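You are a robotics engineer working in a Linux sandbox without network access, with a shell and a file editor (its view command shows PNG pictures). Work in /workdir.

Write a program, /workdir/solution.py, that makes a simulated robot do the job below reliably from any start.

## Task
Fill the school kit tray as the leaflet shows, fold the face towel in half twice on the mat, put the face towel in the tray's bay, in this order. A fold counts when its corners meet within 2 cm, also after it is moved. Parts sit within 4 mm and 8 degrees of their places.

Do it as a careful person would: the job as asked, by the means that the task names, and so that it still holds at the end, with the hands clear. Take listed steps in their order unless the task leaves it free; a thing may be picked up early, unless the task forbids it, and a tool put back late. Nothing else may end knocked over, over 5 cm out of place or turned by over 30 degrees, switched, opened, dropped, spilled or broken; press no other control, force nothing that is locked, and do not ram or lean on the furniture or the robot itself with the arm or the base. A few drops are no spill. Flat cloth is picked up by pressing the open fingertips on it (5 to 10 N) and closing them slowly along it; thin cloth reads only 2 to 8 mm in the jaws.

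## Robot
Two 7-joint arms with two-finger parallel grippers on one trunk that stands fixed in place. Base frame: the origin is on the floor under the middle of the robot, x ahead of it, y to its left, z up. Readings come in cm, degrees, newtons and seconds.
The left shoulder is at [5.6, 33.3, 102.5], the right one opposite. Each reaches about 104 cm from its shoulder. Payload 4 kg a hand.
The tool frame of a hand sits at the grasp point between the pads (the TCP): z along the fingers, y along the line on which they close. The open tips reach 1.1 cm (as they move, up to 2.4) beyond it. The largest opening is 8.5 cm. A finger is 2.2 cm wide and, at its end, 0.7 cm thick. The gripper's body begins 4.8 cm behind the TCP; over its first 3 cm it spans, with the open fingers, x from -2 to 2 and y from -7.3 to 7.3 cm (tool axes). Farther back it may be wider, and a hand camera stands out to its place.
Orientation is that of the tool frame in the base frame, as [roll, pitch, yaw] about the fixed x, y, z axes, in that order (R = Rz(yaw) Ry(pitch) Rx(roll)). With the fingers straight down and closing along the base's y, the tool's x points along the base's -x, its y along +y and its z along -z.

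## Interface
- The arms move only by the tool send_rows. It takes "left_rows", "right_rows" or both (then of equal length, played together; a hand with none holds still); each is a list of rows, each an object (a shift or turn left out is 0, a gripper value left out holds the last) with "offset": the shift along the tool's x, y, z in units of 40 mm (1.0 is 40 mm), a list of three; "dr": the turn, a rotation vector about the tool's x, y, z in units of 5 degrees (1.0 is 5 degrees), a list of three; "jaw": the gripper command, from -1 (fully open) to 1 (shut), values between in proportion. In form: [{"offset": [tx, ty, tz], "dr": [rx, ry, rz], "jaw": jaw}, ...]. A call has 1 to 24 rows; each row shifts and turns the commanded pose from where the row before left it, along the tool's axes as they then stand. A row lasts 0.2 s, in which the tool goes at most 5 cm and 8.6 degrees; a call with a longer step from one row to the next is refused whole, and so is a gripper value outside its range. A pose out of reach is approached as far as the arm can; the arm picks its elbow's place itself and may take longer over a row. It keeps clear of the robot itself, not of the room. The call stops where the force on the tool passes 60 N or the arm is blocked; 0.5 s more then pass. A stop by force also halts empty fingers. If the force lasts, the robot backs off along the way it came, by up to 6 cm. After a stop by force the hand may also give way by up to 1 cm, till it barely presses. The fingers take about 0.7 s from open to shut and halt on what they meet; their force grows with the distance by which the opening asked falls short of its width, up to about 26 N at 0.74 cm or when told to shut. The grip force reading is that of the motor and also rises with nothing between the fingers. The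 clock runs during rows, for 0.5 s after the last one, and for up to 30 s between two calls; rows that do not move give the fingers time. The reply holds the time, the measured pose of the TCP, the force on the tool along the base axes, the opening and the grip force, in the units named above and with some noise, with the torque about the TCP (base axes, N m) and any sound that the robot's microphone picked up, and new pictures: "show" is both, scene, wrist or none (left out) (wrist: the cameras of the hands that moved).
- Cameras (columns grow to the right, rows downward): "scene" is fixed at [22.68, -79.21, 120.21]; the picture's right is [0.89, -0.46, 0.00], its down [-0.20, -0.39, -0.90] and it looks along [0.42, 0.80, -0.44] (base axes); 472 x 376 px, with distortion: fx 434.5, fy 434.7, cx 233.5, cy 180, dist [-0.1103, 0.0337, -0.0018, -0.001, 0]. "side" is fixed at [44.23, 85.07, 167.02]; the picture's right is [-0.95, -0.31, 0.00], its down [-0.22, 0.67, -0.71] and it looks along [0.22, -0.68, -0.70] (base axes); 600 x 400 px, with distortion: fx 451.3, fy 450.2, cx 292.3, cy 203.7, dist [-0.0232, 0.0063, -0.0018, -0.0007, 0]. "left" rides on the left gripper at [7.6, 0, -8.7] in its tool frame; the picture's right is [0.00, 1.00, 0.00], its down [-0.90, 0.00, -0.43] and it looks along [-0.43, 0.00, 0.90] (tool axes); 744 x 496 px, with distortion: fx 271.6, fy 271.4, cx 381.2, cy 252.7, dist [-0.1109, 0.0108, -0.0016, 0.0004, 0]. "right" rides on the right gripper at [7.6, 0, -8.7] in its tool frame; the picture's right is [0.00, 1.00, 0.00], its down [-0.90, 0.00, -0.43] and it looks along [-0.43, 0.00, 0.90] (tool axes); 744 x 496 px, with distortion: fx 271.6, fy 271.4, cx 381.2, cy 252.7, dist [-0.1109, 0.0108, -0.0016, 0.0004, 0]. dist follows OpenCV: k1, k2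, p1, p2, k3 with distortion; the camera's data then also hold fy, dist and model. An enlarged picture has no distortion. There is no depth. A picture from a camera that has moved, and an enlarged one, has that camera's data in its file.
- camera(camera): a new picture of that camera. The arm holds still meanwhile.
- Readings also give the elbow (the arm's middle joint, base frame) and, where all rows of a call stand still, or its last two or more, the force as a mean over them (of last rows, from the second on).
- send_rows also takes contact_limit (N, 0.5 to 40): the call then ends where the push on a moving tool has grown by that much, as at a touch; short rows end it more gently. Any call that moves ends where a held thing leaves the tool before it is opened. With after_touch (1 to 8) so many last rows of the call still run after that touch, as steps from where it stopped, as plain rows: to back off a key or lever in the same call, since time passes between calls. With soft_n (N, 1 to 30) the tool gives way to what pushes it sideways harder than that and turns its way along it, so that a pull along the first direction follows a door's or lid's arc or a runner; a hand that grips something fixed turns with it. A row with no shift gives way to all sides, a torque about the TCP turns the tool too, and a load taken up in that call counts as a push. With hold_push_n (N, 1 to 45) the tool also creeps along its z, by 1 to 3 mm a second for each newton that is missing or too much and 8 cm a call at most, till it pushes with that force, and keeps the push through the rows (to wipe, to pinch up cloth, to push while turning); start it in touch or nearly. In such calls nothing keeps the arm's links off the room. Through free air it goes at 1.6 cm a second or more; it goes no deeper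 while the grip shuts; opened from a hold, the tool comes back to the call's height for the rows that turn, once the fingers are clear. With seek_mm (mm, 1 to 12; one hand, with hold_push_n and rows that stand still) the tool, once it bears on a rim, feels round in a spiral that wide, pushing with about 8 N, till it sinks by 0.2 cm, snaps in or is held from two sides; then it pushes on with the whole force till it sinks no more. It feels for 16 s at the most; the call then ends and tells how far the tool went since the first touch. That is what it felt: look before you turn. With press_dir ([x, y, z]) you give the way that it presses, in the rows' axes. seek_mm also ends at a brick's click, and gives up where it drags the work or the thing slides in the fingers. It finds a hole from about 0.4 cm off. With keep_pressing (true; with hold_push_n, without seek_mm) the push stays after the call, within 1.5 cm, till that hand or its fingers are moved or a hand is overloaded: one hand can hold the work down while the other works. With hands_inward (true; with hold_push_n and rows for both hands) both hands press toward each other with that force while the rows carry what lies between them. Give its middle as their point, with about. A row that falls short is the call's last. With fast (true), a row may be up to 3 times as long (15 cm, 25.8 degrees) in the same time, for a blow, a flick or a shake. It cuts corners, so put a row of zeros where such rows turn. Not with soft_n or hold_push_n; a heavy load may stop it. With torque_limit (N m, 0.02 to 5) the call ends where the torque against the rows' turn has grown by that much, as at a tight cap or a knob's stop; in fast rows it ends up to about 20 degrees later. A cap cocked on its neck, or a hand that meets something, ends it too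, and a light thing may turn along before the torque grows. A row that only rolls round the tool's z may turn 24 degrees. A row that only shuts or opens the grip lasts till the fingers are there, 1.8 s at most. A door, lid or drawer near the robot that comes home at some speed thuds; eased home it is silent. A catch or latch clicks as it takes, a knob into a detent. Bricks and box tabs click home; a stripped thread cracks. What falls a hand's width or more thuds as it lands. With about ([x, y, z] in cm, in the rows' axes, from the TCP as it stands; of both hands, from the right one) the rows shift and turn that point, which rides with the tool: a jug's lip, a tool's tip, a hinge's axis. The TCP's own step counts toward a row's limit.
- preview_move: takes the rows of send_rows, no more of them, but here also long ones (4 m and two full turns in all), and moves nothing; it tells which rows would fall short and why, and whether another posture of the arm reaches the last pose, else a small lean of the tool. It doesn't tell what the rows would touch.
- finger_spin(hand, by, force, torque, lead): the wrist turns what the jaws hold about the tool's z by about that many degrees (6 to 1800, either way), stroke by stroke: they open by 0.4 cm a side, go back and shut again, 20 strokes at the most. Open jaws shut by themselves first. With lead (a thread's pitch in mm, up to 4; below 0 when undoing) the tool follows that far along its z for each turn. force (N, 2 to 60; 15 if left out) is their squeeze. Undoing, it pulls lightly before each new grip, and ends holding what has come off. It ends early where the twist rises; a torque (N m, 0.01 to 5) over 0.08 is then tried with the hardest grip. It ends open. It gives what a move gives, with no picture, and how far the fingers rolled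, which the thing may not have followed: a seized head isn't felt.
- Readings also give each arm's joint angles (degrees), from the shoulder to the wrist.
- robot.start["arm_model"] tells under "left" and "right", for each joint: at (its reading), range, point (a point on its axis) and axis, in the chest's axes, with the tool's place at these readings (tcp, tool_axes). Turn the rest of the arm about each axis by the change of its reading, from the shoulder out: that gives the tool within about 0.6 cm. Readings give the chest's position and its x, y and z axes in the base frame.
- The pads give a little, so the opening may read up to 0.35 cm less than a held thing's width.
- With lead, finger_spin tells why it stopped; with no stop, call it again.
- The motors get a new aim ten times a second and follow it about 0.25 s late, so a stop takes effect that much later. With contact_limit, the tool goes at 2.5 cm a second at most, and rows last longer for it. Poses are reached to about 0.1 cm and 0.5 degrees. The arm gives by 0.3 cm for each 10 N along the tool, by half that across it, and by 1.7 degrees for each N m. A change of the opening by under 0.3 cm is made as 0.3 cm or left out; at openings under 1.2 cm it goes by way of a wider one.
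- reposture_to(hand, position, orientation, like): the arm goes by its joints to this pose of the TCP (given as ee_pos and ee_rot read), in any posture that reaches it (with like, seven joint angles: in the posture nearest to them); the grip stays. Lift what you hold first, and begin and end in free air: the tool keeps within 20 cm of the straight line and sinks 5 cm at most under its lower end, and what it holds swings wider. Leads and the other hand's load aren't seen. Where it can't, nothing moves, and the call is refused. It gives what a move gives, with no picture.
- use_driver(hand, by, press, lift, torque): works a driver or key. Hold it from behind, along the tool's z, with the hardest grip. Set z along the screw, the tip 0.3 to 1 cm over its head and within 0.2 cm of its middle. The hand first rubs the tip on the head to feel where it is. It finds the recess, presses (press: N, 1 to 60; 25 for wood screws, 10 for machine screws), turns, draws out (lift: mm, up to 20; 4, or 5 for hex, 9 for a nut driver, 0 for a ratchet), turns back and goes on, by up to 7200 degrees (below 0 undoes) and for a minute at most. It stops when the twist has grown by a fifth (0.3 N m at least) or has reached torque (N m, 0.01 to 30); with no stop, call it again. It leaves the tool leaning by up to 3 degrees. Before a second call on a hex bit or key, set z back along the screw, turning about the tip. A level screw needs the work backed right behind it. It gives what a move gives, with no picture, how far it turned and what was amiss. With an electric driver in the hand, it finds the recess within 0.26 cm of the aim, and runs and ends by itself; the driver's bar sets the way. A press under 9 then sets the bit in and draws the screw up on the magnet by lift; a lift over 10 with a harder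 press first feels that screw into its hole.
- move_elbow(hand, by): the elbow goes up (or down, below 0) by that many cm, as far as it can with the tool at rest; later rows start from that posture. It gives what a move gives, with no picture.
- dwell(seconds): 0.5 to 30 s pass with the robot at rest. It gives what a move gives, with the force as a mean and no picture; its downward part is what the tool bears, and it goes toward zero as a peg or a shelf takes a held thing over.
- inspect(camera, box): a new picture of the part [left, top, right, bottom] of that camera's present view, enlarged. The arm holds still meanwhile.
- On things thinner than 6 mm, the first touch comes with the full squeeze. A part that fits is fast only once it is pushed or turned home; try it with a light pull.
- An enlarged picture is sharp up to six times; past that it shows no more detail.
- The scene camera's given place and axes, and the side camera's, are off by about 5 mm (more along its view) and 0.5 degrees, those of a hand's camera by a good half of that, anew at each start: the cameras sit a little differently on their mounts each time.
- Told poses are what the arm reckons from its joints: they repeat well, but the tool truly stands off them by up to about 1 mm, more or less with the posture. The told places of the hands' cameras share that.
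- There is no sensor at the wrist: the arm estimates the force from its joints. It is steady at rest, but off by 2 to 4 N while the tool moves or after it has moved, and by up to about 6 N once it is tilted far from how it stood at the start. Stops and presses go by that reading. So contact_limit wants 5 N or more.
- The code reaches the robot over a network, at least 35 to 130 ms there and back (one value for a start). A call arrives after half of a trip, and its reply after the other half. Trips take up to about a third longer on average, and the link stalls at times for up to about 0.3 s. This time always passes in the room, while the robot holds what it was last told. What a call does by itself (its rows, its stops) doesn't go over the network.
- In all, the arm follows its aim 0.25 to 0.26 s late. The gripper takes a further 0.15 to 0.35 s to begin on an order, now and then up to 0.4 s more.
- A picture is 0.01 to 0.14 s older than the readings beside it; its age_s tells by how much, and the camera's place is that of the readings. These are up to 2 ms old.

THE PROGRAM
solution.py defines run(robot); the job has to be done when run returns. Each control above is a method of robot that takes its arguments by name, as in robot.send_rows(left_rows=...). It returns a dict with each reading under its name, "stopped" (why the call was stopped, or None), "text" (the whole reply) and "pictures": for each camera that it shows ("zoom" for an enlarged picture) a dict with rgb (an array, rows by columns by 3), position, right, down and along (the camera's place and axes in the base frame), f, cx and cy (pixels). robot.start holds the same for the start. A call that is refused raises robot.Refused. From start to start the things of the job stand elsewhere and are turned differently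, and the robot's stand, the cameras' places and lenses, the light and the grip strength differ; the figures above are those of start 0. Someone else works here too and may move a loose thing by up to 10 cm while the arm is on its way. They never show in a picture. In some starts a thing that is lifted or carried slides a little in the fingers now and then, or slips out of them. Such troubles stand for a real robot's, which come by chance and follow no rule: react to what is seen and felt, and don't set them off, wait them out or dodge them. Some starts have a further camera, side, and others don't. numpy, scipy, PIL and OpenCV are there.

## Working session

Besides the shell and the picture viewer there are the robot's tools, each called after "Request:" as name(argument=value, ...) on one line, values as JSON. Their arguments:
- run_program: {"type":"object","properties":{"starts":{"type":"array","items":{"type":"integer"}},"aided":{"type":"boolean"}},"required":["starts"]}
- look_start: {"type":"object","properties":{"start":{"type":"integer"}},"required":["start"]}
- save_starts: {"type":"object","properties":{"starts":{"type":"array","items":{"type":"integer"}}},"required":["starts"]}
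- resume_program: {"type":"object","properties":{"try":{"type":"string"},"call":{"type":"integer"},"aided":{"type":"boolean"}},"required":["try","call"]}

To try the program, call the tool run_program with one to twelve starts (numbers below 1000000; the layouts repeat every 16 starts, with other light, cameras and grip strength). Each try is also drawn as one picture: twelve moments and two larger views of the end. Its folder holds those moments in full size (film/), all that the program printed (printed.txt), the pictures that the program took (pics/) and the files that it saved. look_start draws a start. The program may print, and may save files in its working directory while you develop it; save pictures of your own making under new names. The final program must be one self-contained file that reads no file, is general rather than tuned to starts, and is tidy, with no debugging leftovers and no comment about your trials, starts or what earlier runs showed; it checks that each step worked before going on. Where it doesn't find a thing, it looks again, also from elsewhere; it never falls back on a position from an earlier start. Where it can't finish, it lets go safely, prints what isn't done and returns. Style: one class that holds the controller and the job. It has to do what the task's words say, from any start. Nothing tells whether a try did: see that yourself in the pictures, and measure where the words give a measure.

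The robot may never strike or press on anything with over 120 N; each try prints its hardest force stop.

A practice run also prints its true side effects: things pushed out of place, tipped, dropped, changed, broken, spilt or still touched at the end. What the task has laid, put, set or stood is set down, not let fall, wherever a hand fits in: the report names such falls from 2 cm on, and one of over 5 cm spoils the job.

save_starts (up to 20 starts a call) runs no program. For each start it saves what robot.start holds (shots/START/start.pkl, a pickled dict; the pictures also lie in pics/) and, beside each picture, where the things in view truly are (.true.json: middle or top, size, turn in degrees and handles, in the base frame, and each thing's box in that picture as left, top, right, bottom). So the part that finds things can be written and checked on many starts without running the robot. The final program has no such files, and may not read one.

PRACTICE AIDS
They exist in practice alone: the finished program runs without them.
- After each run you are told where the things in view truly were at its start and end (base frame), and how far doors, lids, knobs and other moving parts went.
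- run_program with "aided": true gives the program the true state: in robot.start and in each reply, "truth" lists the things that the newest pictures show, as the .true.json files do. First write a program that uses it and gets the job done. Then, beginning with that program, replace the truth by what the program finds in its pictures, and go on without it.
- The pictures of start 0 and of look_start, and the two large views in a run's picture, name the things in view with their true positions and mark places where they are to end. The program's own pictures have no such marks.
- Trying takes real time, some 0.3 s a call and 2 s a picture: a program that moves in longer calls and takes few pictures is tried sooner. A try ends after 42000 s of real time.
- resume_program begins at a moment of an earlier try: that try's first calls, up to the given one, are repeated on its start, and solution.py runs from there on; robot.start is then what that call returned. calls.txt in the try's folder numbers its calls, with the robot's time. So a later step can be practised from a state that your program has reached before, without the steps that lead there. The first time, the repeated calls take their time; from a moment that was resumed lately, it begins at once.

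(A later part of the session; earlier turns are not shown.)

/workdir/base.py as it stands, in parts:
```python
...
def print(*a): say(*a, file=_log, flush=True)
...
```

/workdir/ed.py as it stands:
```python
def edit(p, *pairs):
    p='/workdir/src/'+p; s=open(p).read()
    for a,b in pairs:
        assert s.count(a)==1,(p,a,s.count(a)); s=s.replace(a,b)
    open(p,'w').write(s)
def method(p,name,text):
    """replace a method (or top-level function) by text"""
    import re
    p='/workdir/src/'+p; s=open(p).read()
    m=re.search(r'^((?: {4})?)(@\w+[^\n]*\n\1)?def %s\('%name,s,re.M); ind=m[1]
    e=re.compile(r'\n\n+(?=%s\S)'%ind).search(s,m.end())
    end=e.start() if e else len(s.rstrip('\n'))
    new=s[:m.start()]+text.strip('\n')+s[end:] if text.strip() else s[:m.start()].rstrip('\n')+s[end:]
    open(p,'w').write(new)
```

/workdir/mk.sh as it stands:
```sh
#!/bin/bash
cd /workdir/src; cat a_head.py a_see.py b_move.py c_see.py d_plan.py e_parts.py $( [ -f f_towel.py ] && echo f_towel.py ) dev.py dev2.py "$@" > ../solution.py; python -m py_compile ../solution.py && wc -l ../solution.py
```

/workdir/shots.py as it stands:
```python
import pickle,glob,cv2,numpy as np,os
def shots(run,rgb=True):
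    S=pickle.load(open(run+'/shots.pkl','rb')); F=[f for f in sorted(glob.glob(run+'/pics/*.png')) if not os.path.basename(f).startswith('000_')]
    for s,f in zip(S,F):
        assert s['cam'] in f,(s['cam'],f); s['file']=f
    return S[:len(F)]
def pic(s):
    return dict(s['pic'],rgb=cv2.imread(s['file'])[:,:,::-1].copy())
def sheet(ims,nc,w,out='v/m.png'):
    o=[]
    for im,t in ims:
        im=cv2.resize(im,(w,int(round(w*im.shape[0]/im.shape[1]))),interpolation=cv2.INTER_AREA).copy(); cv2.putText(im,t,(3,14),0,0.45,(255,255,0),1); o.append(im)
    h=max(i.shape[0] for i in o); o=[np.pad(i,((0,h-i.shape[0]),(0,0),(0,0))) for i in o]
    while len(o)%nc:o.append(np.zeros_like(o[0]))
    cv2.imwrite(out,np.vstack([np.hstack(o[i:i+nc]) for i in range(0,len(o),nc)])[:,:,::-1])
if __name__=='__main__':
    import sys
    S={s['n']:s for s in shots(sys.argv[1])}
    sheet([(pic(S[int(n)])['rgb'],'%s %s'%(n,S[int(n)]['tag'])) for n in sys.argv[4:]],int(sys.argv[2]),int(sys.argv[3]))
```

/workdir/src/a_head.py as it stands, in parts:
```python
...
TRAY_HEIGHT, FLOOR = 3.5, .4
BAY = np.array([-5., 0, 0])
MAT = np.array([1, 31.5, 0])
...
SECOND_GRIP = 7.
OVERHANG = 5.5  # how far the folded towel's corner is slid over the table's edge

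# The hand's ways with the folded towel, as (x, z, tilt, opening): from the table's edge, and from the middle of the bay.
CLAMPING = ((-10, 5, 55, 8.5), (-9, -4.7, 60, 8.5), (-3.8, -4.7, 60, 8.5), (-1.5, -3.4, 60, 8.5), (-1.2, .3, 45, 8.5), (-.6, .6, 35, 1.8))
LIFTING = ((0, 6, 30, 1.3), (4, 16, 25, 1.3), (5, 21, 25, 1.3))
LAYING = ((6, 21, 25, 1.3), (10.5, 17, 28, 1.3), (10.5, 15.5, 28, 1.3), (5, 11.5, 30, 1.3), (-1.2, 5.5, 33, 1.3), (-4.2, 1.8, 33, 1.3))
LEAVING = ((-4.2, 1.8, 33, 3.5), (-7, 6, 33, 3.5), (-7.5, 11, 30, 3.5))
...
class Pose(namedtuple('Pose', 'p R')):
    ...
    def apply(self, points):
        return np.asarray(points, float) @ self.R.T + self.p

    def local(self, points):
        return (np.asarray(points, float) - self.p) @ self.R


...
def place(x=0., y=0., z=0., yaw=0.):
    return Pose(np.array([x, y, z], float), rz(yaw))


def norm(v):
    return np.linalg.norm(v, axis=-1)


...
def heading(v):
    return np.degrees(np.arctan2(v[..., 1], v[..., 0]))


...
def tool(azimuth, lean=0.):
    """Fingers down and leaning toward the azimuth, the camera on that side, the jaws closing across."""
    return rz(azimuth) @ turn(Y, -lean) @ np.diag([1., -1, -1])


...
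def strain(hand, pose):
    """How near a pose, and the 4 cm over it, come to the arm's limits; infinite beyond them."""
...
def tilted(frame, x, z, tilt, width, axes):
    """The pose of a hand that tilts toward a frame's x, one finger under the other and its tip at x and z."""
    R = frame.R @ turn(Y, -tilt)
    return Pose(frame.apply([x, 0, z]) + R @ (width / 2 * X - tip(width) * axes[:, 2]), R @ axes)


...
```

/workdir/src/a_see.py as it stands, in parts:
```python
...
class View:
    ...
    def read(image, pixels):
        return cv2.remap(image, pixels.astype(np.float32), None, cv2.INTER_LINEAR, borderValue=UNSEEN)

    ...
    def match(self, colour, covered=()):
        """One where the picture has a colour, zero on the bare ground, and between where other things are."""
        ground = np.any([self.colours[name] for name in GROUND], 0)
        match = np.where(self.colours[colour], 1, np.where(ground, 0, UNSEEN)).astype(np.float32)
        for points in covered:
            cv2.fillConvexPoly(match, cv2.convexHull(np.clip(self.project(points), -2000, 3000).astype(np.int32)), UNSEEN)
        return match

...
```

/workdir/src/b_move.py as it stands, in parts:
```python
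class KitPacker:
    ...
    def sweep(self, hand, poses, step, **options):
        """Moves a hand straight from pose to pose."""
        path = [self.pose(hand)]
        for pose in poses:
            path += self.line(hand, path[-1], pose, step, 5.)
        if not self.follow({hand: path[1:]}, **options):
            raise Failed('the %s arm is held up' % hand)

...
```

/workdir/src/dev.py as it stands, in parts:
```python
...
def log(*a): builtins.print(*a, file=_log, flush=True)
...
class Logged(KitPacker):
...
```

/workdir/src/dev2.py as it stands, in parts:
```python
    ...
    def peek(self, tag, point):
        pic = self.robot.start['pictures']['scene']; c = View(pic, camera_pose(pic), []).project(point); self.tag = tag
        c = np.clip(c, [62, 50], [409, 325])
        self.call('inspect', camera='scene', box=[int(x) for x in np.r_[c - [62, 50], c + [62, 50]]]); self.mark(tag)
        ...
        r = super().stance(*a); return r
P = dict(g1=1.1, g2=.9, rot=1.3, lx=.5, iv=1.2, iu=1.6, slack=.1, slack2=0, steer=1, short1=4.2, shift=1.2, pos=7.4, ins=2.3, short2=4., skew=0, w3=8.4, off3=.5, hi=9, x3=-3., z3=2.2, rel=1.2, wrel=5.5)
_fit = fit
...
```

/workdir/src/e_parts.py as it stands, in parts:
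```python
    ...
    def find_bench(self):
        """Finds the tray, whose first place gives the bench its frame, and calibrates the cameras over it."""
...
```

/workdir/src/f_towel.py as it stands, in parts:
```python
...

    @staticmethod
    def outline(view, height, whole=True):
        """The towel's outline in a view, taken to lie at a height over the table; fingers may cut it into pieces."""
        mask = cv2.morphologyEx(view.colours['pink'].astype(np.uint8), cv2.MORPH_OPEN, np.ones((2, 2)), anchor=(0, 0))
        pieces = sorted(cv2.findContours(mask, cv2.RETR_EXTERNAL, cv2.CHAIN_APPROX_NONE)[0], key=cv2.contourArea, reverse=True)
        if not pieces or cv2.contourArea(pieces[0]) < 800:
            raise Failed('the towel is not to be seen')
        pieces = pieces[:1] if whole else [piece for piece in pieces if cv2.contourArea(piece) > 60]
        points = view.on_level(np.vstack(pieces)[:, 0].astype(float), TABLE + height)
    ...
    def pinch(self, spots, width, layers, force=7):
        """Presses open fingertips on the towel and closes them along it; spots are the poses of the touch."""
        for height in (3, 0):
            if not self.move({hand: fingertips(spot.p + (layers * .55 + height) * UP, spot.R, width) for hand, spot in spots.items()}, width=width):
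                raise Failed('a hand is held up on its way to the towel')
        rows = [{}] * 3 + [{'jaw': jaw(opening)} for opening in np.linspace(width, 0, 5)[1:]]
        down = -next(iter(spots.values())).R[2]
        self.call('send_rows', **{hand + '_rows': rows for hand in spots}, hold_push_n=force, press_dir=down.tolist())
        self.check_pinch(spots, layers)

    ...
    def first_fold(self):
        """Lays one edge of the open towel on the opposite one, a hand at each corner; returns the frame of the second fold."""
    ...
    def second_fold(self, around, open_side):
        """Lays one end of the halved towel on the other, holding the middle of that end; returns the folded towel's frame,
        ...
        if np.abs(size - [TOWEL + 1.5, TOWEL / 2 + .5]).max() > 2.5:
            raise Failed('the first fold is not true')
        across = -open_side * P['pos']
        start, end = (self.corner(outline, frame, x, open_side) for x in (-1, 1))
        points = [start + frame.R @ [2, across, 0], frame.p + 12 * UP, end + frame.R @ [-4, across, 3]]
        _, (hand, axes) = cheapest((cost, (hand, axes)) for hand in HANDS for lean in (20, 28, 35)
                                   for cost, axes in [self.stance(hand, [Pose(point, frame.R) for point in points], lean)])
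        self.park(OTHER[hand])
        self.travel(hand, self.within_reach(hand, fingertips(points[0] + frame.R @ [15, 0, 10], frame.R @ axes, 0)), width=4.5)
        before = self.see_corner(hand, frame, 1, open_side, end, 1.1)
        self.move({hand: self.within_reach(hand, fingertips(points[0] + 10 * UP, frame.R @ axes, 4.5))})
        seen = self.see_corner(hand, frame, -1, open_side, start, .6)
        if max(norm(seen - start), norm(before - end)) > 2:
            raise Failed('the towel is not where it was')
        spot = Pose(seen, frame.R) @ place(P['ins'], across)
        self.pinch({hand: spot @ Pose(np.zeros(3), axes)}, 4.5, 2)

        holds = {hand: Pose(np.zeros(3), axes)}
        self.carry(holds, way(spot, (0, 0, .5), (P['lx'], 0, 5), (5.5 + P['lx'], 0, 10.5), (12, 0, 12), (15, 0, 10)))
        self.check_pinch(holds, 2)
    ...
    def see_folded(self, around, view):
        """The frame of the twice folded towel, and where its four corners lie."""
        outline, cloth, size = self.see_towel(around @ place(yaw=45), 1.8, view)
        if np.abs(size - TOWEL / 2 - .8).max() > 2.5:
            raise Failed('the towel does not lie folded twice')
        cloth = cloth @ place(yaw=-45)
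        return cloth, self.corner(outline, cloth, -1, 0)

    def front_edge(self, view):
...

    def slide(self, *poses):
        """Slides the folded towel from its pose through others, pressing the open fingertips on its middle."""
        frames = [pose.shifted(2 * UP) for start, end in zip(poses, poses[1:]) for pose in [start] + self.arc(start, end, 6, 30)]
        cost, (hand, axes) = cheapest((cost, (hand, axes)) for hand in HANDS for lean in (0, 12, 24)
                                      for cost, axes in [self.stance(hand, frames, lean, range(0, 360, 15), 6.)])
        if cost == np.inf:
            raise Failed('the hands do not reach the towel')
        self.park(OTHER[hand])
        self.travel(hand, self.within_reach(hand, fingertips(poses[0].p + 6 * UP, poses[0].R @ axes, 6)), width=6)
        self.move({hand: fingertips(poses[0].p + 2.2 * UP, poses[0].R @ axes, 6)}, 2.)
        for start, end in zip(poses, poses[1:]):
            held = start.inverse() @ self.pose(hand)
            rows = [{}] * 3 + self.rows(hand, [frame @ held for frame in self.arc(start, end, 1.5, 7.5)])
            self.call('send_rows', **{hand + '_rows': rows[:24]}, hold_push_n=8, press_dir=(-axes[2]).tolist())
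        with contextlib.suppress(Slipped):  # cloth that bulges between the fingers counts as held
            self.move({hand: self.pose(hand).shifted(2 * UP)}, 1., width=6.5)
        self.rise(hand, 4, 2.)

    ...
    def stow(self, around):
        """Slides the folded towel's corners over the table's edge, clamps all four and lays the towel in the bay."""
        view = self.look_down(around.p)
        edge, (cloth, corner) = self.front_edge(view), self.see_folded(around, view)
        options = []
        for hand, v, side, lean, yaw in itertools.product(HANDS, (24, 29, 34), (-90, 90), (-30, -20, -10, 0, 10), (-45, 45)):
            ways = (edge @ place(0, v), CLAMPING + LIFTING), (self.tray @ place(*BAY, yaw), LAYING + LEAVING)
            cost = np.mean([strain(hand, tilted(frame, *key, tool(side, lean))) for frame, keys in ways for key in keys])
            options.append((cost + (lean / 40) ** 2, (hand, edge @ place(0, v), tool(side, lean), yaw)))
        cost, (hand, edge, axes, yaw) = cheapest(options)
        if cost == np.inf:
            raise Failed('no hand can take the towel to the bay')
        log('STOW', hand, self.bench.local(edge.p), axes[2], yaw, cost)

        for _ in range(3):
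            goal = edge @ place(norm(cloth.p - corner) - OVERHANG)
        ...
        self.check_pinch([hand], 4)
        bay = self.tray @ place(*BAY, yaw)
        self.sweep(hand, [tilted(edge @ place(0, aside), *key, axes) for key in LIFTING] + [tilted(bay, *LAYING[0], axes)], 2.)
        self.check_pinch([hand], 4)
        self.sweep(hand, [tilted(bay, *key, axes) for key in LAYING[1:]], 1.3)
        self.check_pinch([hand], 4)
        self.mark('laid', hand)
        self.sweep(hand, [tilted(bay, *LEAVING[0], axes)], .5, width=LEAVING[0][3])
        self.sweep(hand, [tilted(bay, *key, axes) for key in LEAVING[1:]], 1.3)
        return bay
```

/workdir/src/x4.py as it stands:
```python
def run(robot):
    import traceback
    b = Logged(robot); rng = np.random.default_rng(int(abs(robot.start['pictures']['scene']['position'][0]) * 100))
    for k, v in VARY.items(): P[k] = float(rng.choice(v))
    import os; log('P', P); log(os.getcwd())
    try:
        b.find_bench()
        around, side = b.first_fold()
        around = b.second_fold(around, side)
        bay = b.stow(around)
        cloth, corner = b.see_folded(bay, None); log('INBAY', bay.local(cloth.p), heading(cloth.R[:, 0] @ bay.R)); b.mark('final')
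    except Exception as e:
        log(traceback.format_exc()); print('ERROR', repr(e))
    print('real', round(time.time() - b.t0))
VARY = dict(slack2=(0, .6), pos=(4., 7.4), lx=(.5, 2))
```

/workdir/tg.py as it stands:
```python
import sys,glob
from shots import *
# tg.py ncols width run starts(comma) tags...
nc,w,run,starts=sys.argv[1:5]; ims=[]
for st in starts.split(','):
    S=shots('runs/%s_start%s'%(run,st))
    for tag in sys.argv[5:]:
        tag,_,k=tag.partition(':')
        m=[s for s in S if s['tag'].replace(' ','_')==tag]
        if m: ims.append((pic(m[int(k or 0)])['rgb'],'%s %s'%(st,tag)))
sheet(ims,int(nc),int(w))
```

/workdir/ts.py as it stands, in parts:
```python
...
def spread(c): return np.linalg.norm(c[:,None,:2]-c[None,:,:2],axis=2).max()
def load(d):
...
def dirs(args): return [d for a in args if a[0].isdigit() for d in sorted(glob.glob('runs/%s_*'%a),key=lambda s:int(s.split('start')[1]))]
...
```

View /workdir/v/m.png

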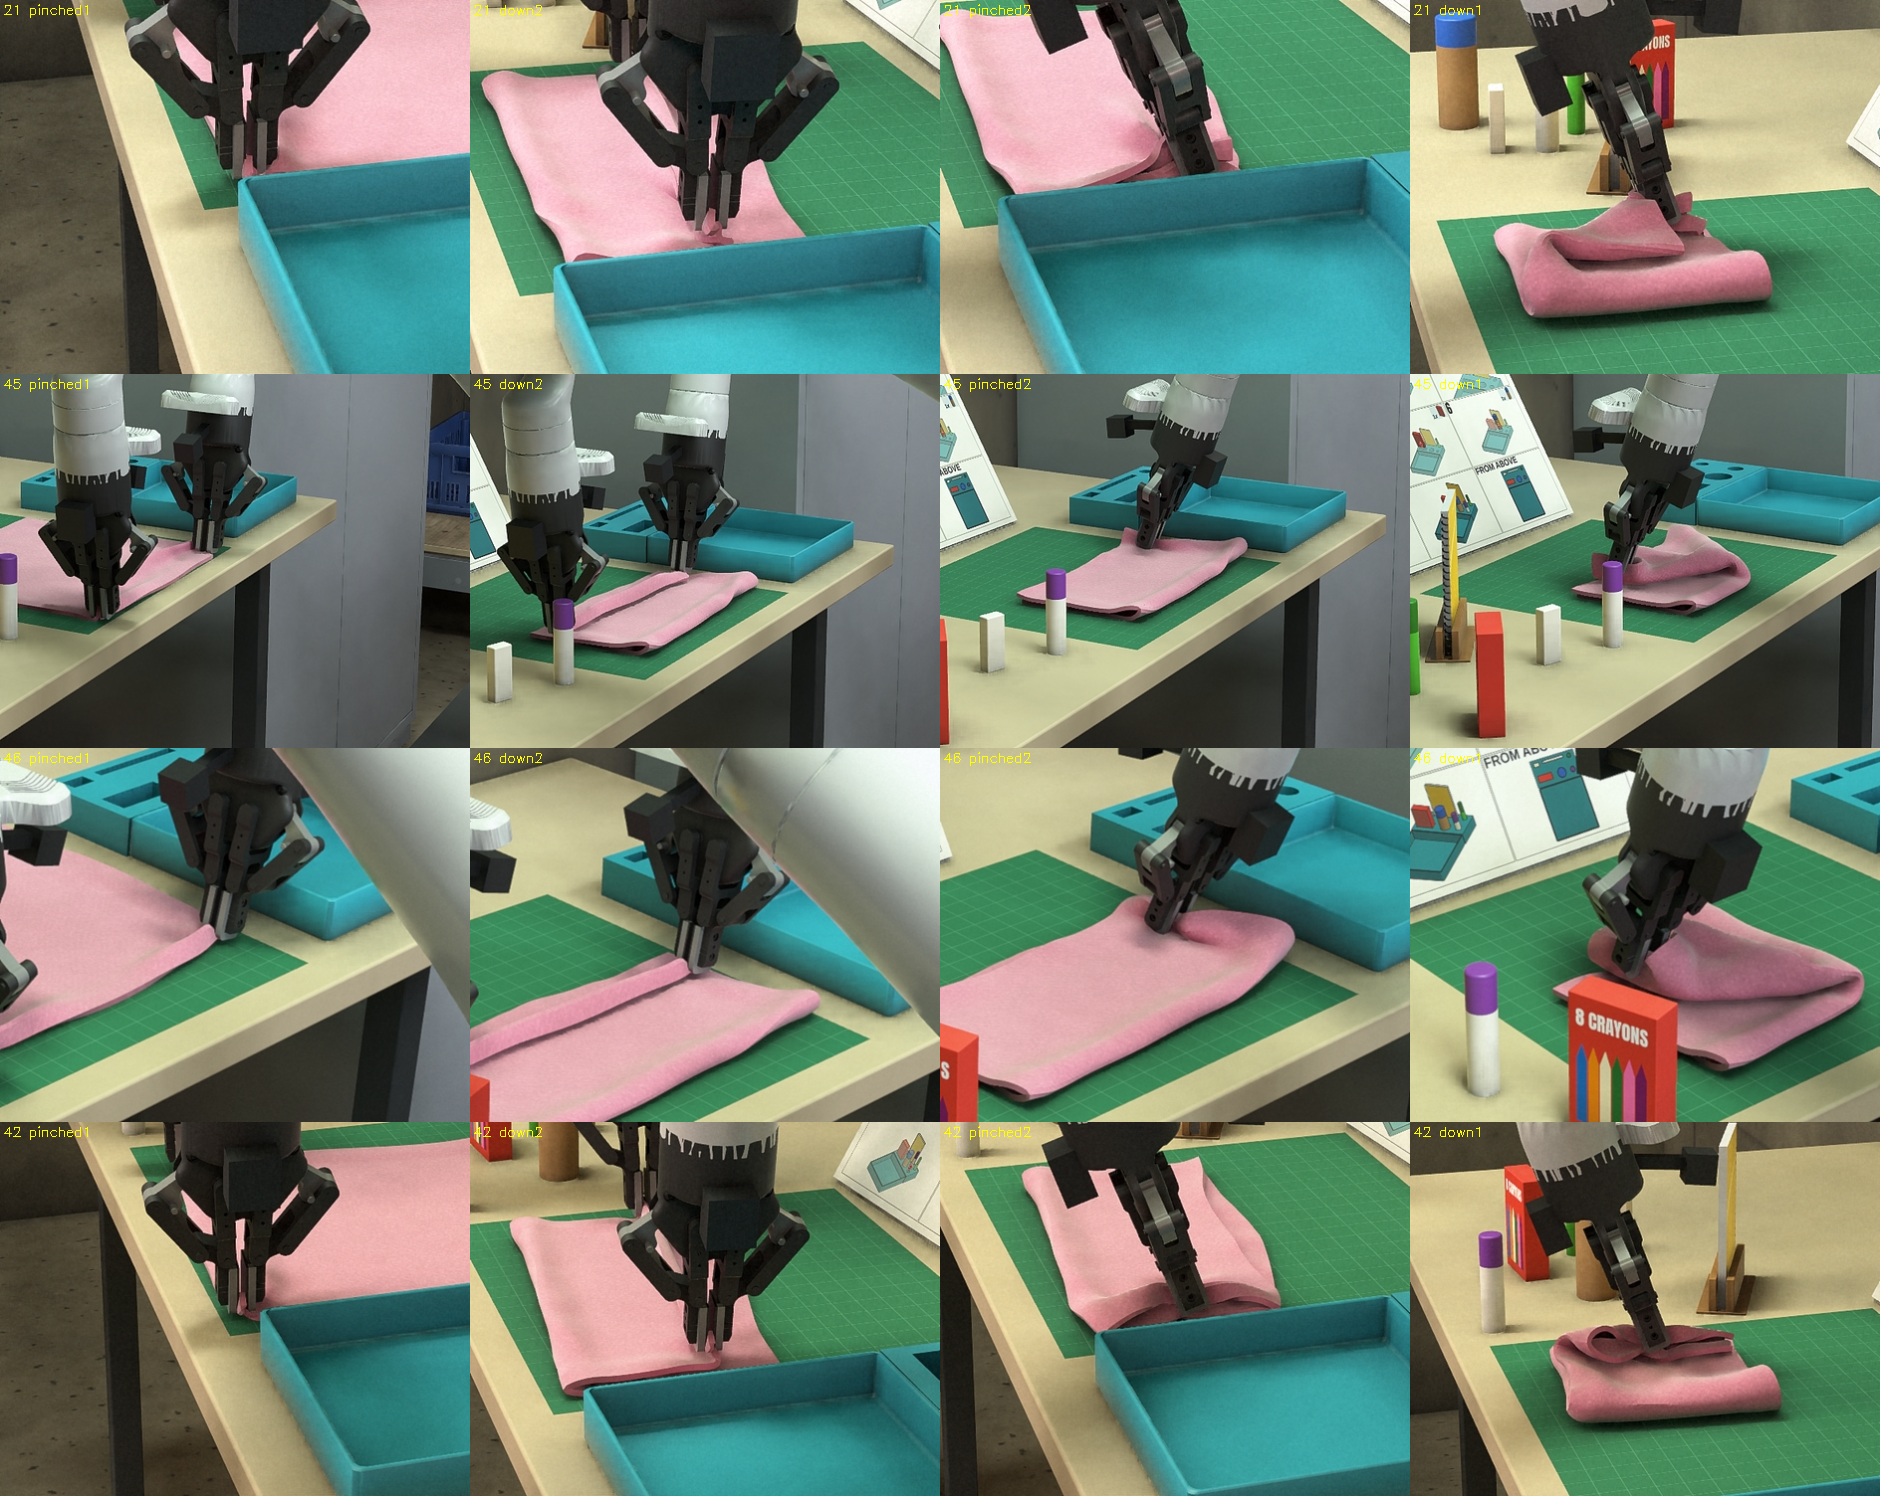

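```bash
cd /workdir; cat > ts2.py <<'E'
from ts import *
# corners relative to their mean, in the folded towel's own axes (x: second fold's direction, y: toward the open edge)
keys=[a for a in sys.argv[1:] if not a[0].isdigit()]
for d in dirs(sys.argv[1:]):
    try: L,P,T,r=load(d)
    except FileNotFoundError: continue
    if not r: continue
    C0,C1,later,(t0,t1,b2,b3),R=r; hand=np.sign(np.linalg.det(R)); seq=[]
    for i,l in enumerate(L):
        m=re.match(r'TOWEL seen1.8 (\[\[.*\]\])',l)
        if m:
            C=np.array(ast.literal_eval(m[1])); k=re.search(r'cloth \[\s*(\S+)\s+(\S+).* yaw (\S+)',L[i-1]); mid=np.array([float(k[1]),float(k[2])])
            dg=np.median(C[:,:2],0)-mid; a=np.degrees(np.arctan2(dg[1],dg[0]))-45*hand; y=float(k[3]); a=np.radians(a+((y-a+45)%90-45))
            F=np.array([[np.cos(a),-np.sin(a)*hand],[np.sin(a),np.cos(a)*hand]]); c=(C[[t0,t1,b2,b3],:2]-C[b3,:2])@F
            seq.append('0%s 1%s 2%s %.1f'%(*c[:3],spread(C)))
    if len(seq)>2: print(d[5:8],d.split('start')[1],*['%s=%g'%(k,P.get(k,np.nan)) for k in keys],seq[0],'|',seq[-1],*[l for l in L if l.startswith(('CLAMP','INBAY'))])
E
python ts2.py 034 035 | cut -c1-200; python tg.py 6 320 035 36,42,46,52,61 under up clamped
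```

```text
034 21 0[ 0.5  0.1] 1[ 0.4  1.4] 2[-0.6  0.1] 1.6 | 0[12.1  0.5] 1[12.0  2.4] 2[10.4  2.2] 12.2
034 35 0[ 0.7 -0.4] 1[ 1.1 -0.4] 2[ 0.0 -1.3] 1.4 | 0[ 9.6 -0.1] 1[10.2  0.6] 2[ 8.5  0.6] 10.3
034 36 0[ 0.8  0.8] 1[ 3.0  0.7] 2[ 1.7 -0.1] 3.1 | 0[ 1.2  1.0] 1[ 3.4  0.9] 2[ 2.6  0.3] 3.6 INBAY [ 1.06 -0.18  0.  ] -2.7239147045800713
034 39 0[ 0.8 -0.8] 1[ 1.9 -0.8] 2[ 1.2 -0.4] 2.1 | 0[ 9.1 -0.4] 1[ 9.9 -0.0] 2[ 8.7  1.2] 9.9 INBAY [0.06 0.26 0.  ] 10.730416872601086
034 42 0[ 0.2  0.1] 1[-0.1  1.5] 2[-1.2  0.5] 1.5 | 0[ 2.4  1.6] 1[ 2.6  2.9] 2[ 2.2  2.9] 3.9 INBAY [ 0.32 -0.54  0.  ] 3.7494238622390728
034 46 0[ 1.2 -0.4] 1[ 1.8 -0.6] 2[ 0.6 -0.9] 1.9 | 0[ 1.5 -0.2] 1[ 2.4 -0.5] 2[ 1.2 -0.4] 2.4 INBAY [ 0.23 -0.5   0.  ] -3.7276446024007988
035 21 0[ 0.4 -0.4] 1[ 1.7 -2.8] 2[-0.5 -1.4] 3.3 | 0[ 9.9  0.6] 1[11.0 -3.6] 2[ 9.2 -0.6] 11.5 CLAMP 0.88
035 36 0[ 0.3  0.2] 1[ 0.7 -0.8] 2[-1.1 -0.7] 1.8 | 0[ 1.5  0.4] 1[ 2.1 -0.9] 2[ 1.1 -0.6] 2.3 CLAMP 1.13 INBAY [ 1.02 -0.93  0.  ] -4.895206614948735
035 42 0[ 0.2  0.1] 1[ 0.6 -1.0] 2[-0.8 -1.0] 1.5 | 0[ 0.8  0.1] 1[ 1.2 -0.8] 2[-0.0 -0.4] 1.5 CLAMP 1.17 INBAY [0.94 1.02 0.  ] -4.1261338938178405
035 46 0[ 1.3  0.2] 1[ 1.0  0.5] 2[-0.4 -0.4] 1.8 | 0[ 2.4  1.1] 1[ 2.1  0.9] 2[ 0.9  0.5] 2.6 CLAMP 0.92 INBAY [ 1.89 -0.44  0.  ] 0.33885758842194497
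035 51 0[ 0.1  0.1] 1[ 0.7 -1.0] 2[-1.2 -0.6] 1.9 | 0[ 1.1  0.2] 1[ 1.6 -1.3] 2[ 0.5 -0.7] 2.1 CLAMP 1.15 INBAY [ 1.69 -1.55  0.  ] -1.0230877379681274
035 52 0[ 0.6 -0.6] 1[ 1.5 -1.4] 2[ 0.8 -1.3] 2.0 | 0[ 9.5  2.3] 1[10.5  1.3] 2[10.0  2.0] 10.6 CLAMP 0.81 INBAY [1.27 1.05 0.  ] 3.851690720965674
035 61 0[ 0.3  0.1] 1[ 0.7 -0.7] 2[-0.8 -0.3] 1.6 | 0[ 0.9 -0.3] 1[ 1.5 -1.3] 2[ 0.2 -0.6] 2.0 CLAMP 1.28 INBAY [0.98 0.55 0.  ] -0.46714806797388786
```

View /workdir/v/m.png

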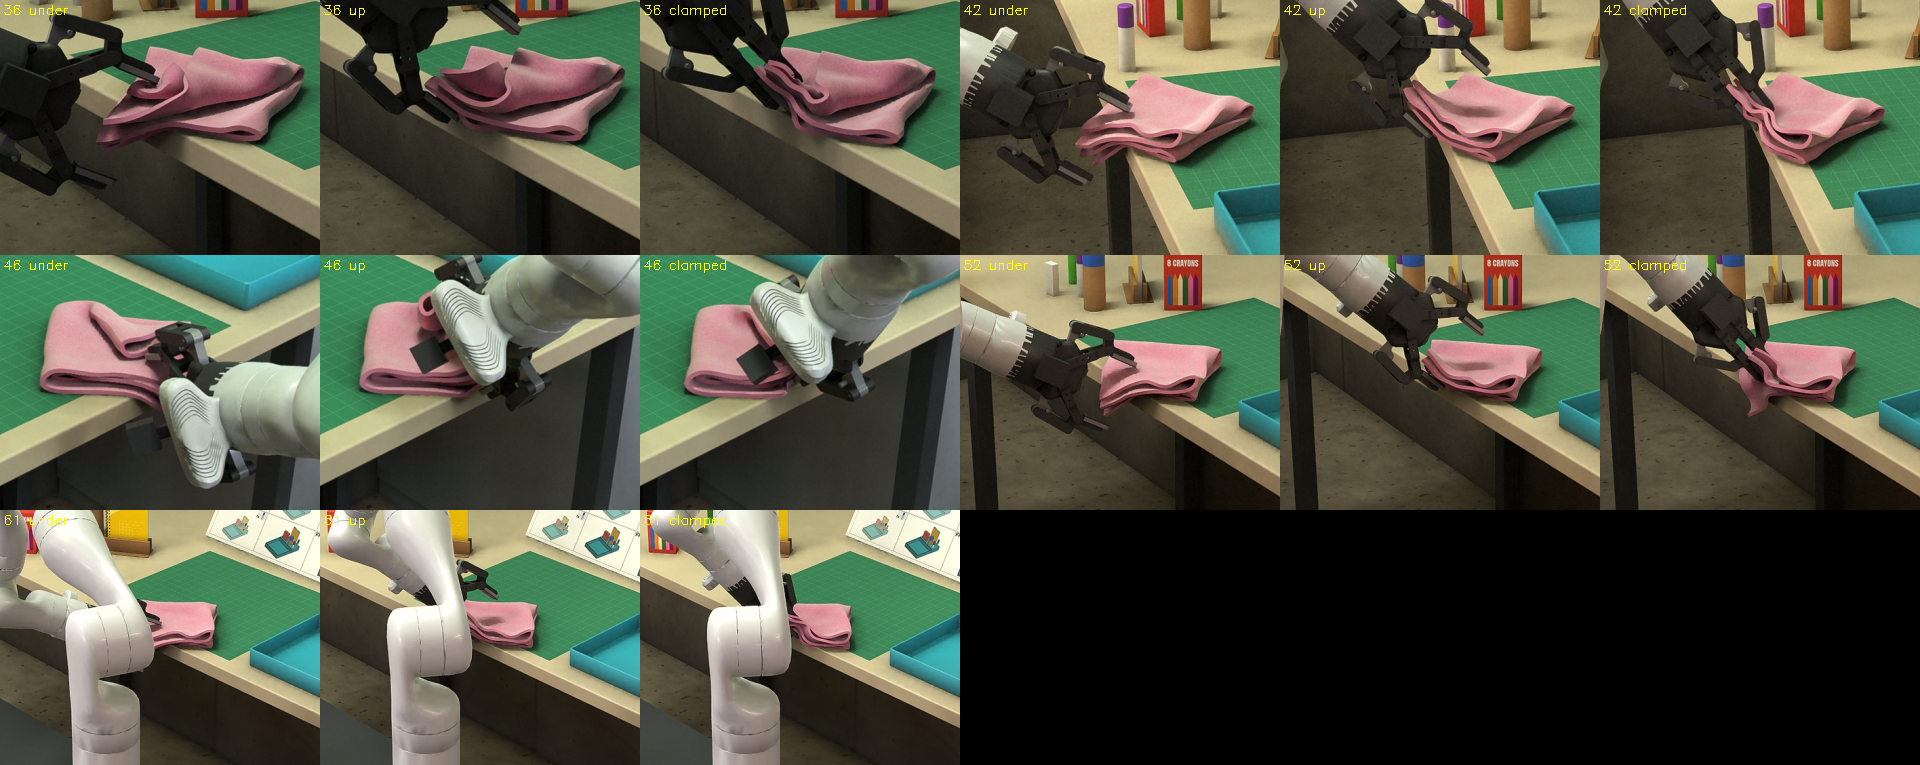

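```bash
cd /workdir; grep -E "^TOWEL (seen1.8|under|up|clamped)|SLID|STOW" runs/035_start52/log.txt | cut -c1-150; grep -A22 SLID runs/035_start52/log.txt | grep -v "err\|TOWEL\|picture" | cut -c1-150; cat runs/035_start52/calls.txt | sed -n '55,100p' | cut -c1-60 | tr '\n' ';'; python - <<'E'
import pickle
s=pickle.load(open('/workdir/shots/0/start.pkl','rb'))
print([ (j['range']) for j in s['arm_model']['right']['joints']] if 'joints' in s['arm_model']['right'] else s['arm_model']['right'])
E
```

```text
TOWEL seen1.8 [[69.1, 18.1, 73.9], [68.2, 18.8, 74.2], [68.4, 18.2, 75.1], [69.8, 17.6, 73.4]] 77.1 0.29 spread 2.0
STOW right [-18.95  29.     0.  ] [-0.34  0.   -0.94] -45 0.4053769469121181
TOWEL seen1.8 [[46.8, 3.2, 70.5], [46.4, 2.0, 71.2], [46.5, 2.3, 72.2], [48.3, 4.3, 68.7]] 77.0 0.28 spread 3.0
SLID -5.468388937822352 -0.4635553987971116 -2.263325262615868
TOWEL under [[46.8, 3.2, 70.5], [46.4, 2.0, 71.2], [46.5, 2.3, 72.2], [48.3, 4.3, 68.7]] 77.0 0.28 spread 3.0
TOWEL up [[48.8, 3.2, 75.2], [46.7, 1.9, 78.1], [47.5, 2.0, 79.1], [50.1, 4.5, 73.8]] 79.1 0.27 spread 4.3
TOWEL clamped [[49.9, 3.0, 76.3], [47.7, 1.9, 78.3], [48.8, 1.9, 79.2], [48.8, 4.2, 68.7]] 79.2 0.25 spread 2.5
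TOWEL seen1.8 [[59.1, -18.9, 73.7], [58.1, -20.0, 74.0], [58.6, -19.3, 74.9], [68.7, -20.6, 73.7]] 77.8 0.29 spread 10.6
SLID -5.468388937822352 -0.4635553987971116 -2.263325262615868
76 t144 send 16 L [ 42.94  52.02 100.09] F [-0.2, 0.2, -0.5] w 8.53 0.1 q [92, -25, 105, 105, 24, 60, 6] 
77 t150 send 24 R [43.15  2.92 82.2 ] F [0.2, -1.2, 1.5] w 8.53 0.0 q [72, 54, -3, 99, 69, 66, -48] 
78 t154 send 12 R [49.06  2.9  72.55] F [0.2, -3.1, 0.7] w 8.53 0.0 q [71, 70, 3, 91, 76, 62, -57] 
80 t155 send 6 R [52.65  2.89 77.04] F [0.2, -0.6, -2.3] w 8.53 0.1 q [58, 59, -4, 88, 68, 57, -30] 
82 t157 send 3 R [50.35  3.33 76.02] F [3.0, -0.6, 1.0] w 1.84 1.6 q [54, 58, -10, 85, 61, 58, -20] 
83 t158 send 1 R [50.39  3.35 76.14] F [3.4, -0.6, 2.7] w 0.81 29.7 q [54, 58, -9, 85, 61, 58, -20] 
CLAMP 0.81
85 t164 send 24 R [ 65.56 -18.41  96.09] F [-0.1, 2.0, -0.2] w 0.81 28.4 q [23, 49, -13, 55, 39, 86, 18] 
86 t165 send 6 R [ 70.21 -29.32  96.14] F [0.5, 0.6, 0.3] w 0.81 28.9 q [15, 57, -8, 40, 37, 93, 20] 
87 t171 send 24 R [ 62.77 -21.9   76.92] F [2.5, 0.4, 2.8] w 0.81 28.9 q [27, 62, -4, 69, 43, 69, -14] 
55 98.9 s inspect;56 102.1 s send_rows;57 103.2 s dwell;58 103.2 s camera;59 105.7 s send_rows;60 105.8 s inspect;61 107.2 s send_rows;62 108.7 s send_rows;63 114.0 s send_rows;64 117.4 s send_rows;65 118.5 s dwell;66 118.6 s camera;67 125.1 s send_rows;68 126.1 s send_rows;69 128.5 s send_rows;70 133.1 s send_rows;71 134.3 s send_rows;72 135.4 s send_rows;73 138.9 s send_rows;74 139.9 s dwell;75 140.0 s camera;76 144.2 s send_rows;77 150.5 s send_rows;78 153.5 s send_rows;79 153.6 s inspect;80 155.4 s send_rows;81 155.5 s inspect;82 156.7 s send_rows;83 158.0 s send_rows;84 158.1 s inspect;85 163.5 s send_rows;86 165.3 s send_rows;87 170.7 s send_rows;88 170.7 s camera;89 171.9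 s send_rows;90 174.1 s send_rows;91 177.7 s send_rows;92 178.8 s dwell;93 178.9 s camera;{'at': [-16.1, 16.17, -49.71, 88.06, 12.35, 81.31, 145.72], 'range': [[-175.0, 175.0], [-126.0, 126.0], [-175.0, 175.0], [2.0, 145.0], [-175.0, 175.0], [-117.0, 117.0], [-175.0, 175.0]], 'point': [[6.0, -33.0, -12.84], [5.85, -33.52, 0.0], [11.3, -35.75, 20.21], [16.6, -36.85, 40.55], [33.29, -24.7, 37.61], [41.93, -18.78, 36.05], [41.96, -18.72, 19.3]], 'axis': [[0.0, 0.0, 1.0], [0.2773, 0.9608, 0.0], [-0.2675, 0.0772, -0.9605], [-0.5246, 0.8244, 0.2124], [-0.8168, -0.5578, 0.1474], [-0.5638, 0.8259, 0.0009], [-0.0025, -0.0028, 1.0]], 'slides': [False, False, False, False, False, False, False], 'tcp': [42.0, -18.68, 5.1], 'tool_axes': [[-1.0, -0.0007, -0.0025], [-0.0007, 1.0, 0.0028], [0.0025, 0.0028, -1.0]]}
```

```bash
cd /workdir; cat > t.py <<'E'
from ed import *
method('f_towel.py','corner','''
    @staticmethod
    def corner(outline, frame, x, y):
        """Where the outermost edges of the layers meet; the signs x and y tell the corner in a frame."""
        points = frame.local(outline) * [x, y, 1]
        near = points[norm(points - points[points[:, :2].sum(1).argmax()]) < 2.8]
        return frame.apply(near.max(0) * [x, y, 1])
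''')
edit('f_towel.py',
("""        cloth = cloth @ place(yaw=-45)
        return cloth, self.corner(outline, cloth, -1, 0)
""","""        return cloth @ place(yaw=-45), self.corner(outline, cloth, -1, 1)
"""),
("frame.R @ axes, 0)), width=4.5)","frame.R @ axes, 0)), width=1.3)"),
("frame.R @ axes, 4.5))})\n        seen = self.see_corner","frame.R @ axes, 4.5))}, width=4.5)\n        seen = self.see_corner"),
("def slide(self, *poses):","def slide(self, *poses, force=8):"),("hold_push_n=8,","hold_push_n=force,"),
("""        self.sweep(hand, [tilted(bay, *key, axes) for key in LEAVING[1:]], 1.3)
        return bay
""","""        self.sweep(hand, [tilted(bay, *key, axes) for key in LEAVING[1:]], 1.3)
        return bay

    def square_up(self, bay):
        \"\"\"Slides the towel into a corner of the bay, whose walls even out its layers.\"\"\"
        cloth, corner = self.see_folded(bay, None)
        log('INBAY', bay.local(cloth.p), heading(cloth.R[:, 0] @ bay.R), bay.local(corner))
        back = place(P['back'])
        goal = bay @ place(-BAY_SIZE / 2 ** .5 - P['over']) @ place(*-cloth.local(corner)[:2])
        self.slide(cloth @ back, goal @ back, force=P['force'])
"""),
("cost = np.mean([strain(hand, tilted(frame, *key, tool(side, lean))) for frame, keys in ways for key in keys])",
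 "cost = np.mean([strain(hand, tilted(frame, x, z, min(tilt, 55), width, tool(side, lean))) for frame, keys in ways for x, z, tilt, width in keys])"),
)
edit('a_head.py',("OVERHANG = 5.5 ","OVERHANG = 6.8 "),("BAY = np.array([-5., 0, 0])","BAY, BAY_SIZE = np.array([-5., 0, 0]), 19.2"),
("CLAMPING = ((-10, 5, 55, 8.5), (-9, -4.7, 60, 8.5), (-3.8, -4.7, 60, 8.5), (-1.5, -3.4, 60, 8.5), (-1.2, .3, 45, 8.5), (-.6, .6, 35, 1.8))",
 "CLAMPING = ((-9, 5, 55, 8.5), (-8, -6, 72, 8.5), (-3.6, -5.7, 75, 8.5), (-1.5, -3.5, 72, 8.5), (-1.2, -.8, 68, 8.5), (-.9, .2, 62, 1.8))"),
("LIFTING = ((0, 6, 30, 1.3),","LIFTING = ((0, 6, 40, 1.3),"))
edit('dev2.py',("P = dict(g1=1.1,","P = dict(back=0, over=2, force=8, g1=1.1,"),("slack=.1, slack2=0","slack=-.25, slack2=.3"),("shift=1.2","shift=1.4"),("skew=0","skew=.3"))
open('src/x4.py','w').write('''def run(robot):
    import traceback, os
    b = Logged(robot); st = int(os.getcwd().split('start')[1]); k = STARTS.index(st) if st in STARTS else 0
    for key, v in VARY.items(): P[key] = v[k % len(v)]
    log('P', P)
    try:
        b.find_bench()
        around, side = b.first_fold()
        around = b.second_fold(around, side)
        bay = b.stow(around)
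        b.square_up(bay)
        cloth, corner = b.see_folded(bay, None); log('INBAY', bay.local(cloth.p), heading(cloth.R[:, 0] @ bay.R), bay.local(corner)); b.peek('final', bay.p)
    except Exception as e:
        log(traceback.format_exc()); print('ERROR', repr(e))
STARTS = [34, 35, 36, 39, 41, 42, 45, 46, 21, 51, 52, 61]
VARY = dict(pos=(7.4, 9), slack2=(.3, .3, .6), back=(0, 0, 3.5, 3.5), over=(2, 2, 2, 2, 3.2, 3.2, 3.2, 3.2), force=(4, 8, 4))
''')
E
python t.py; ./mk.sh x4.py; python - <<'E'
import re
s=open('/workdir/ts2.py').read()
s=s.replace("seq[0],'|',seq[-1],*[l for l in L if l.startswith(('CLAMP','INBAY'))])","seq[0],'|',*([seq[-2],'|'] if len(seq)>3 else []),seq[-1],*[l[:5]+l[5:10] for l in L if l.startswith(('CLAMP'))])")
open('/workdir/ts2.py','w').write(s)
E
```

```text
1729 ../solution.py
```

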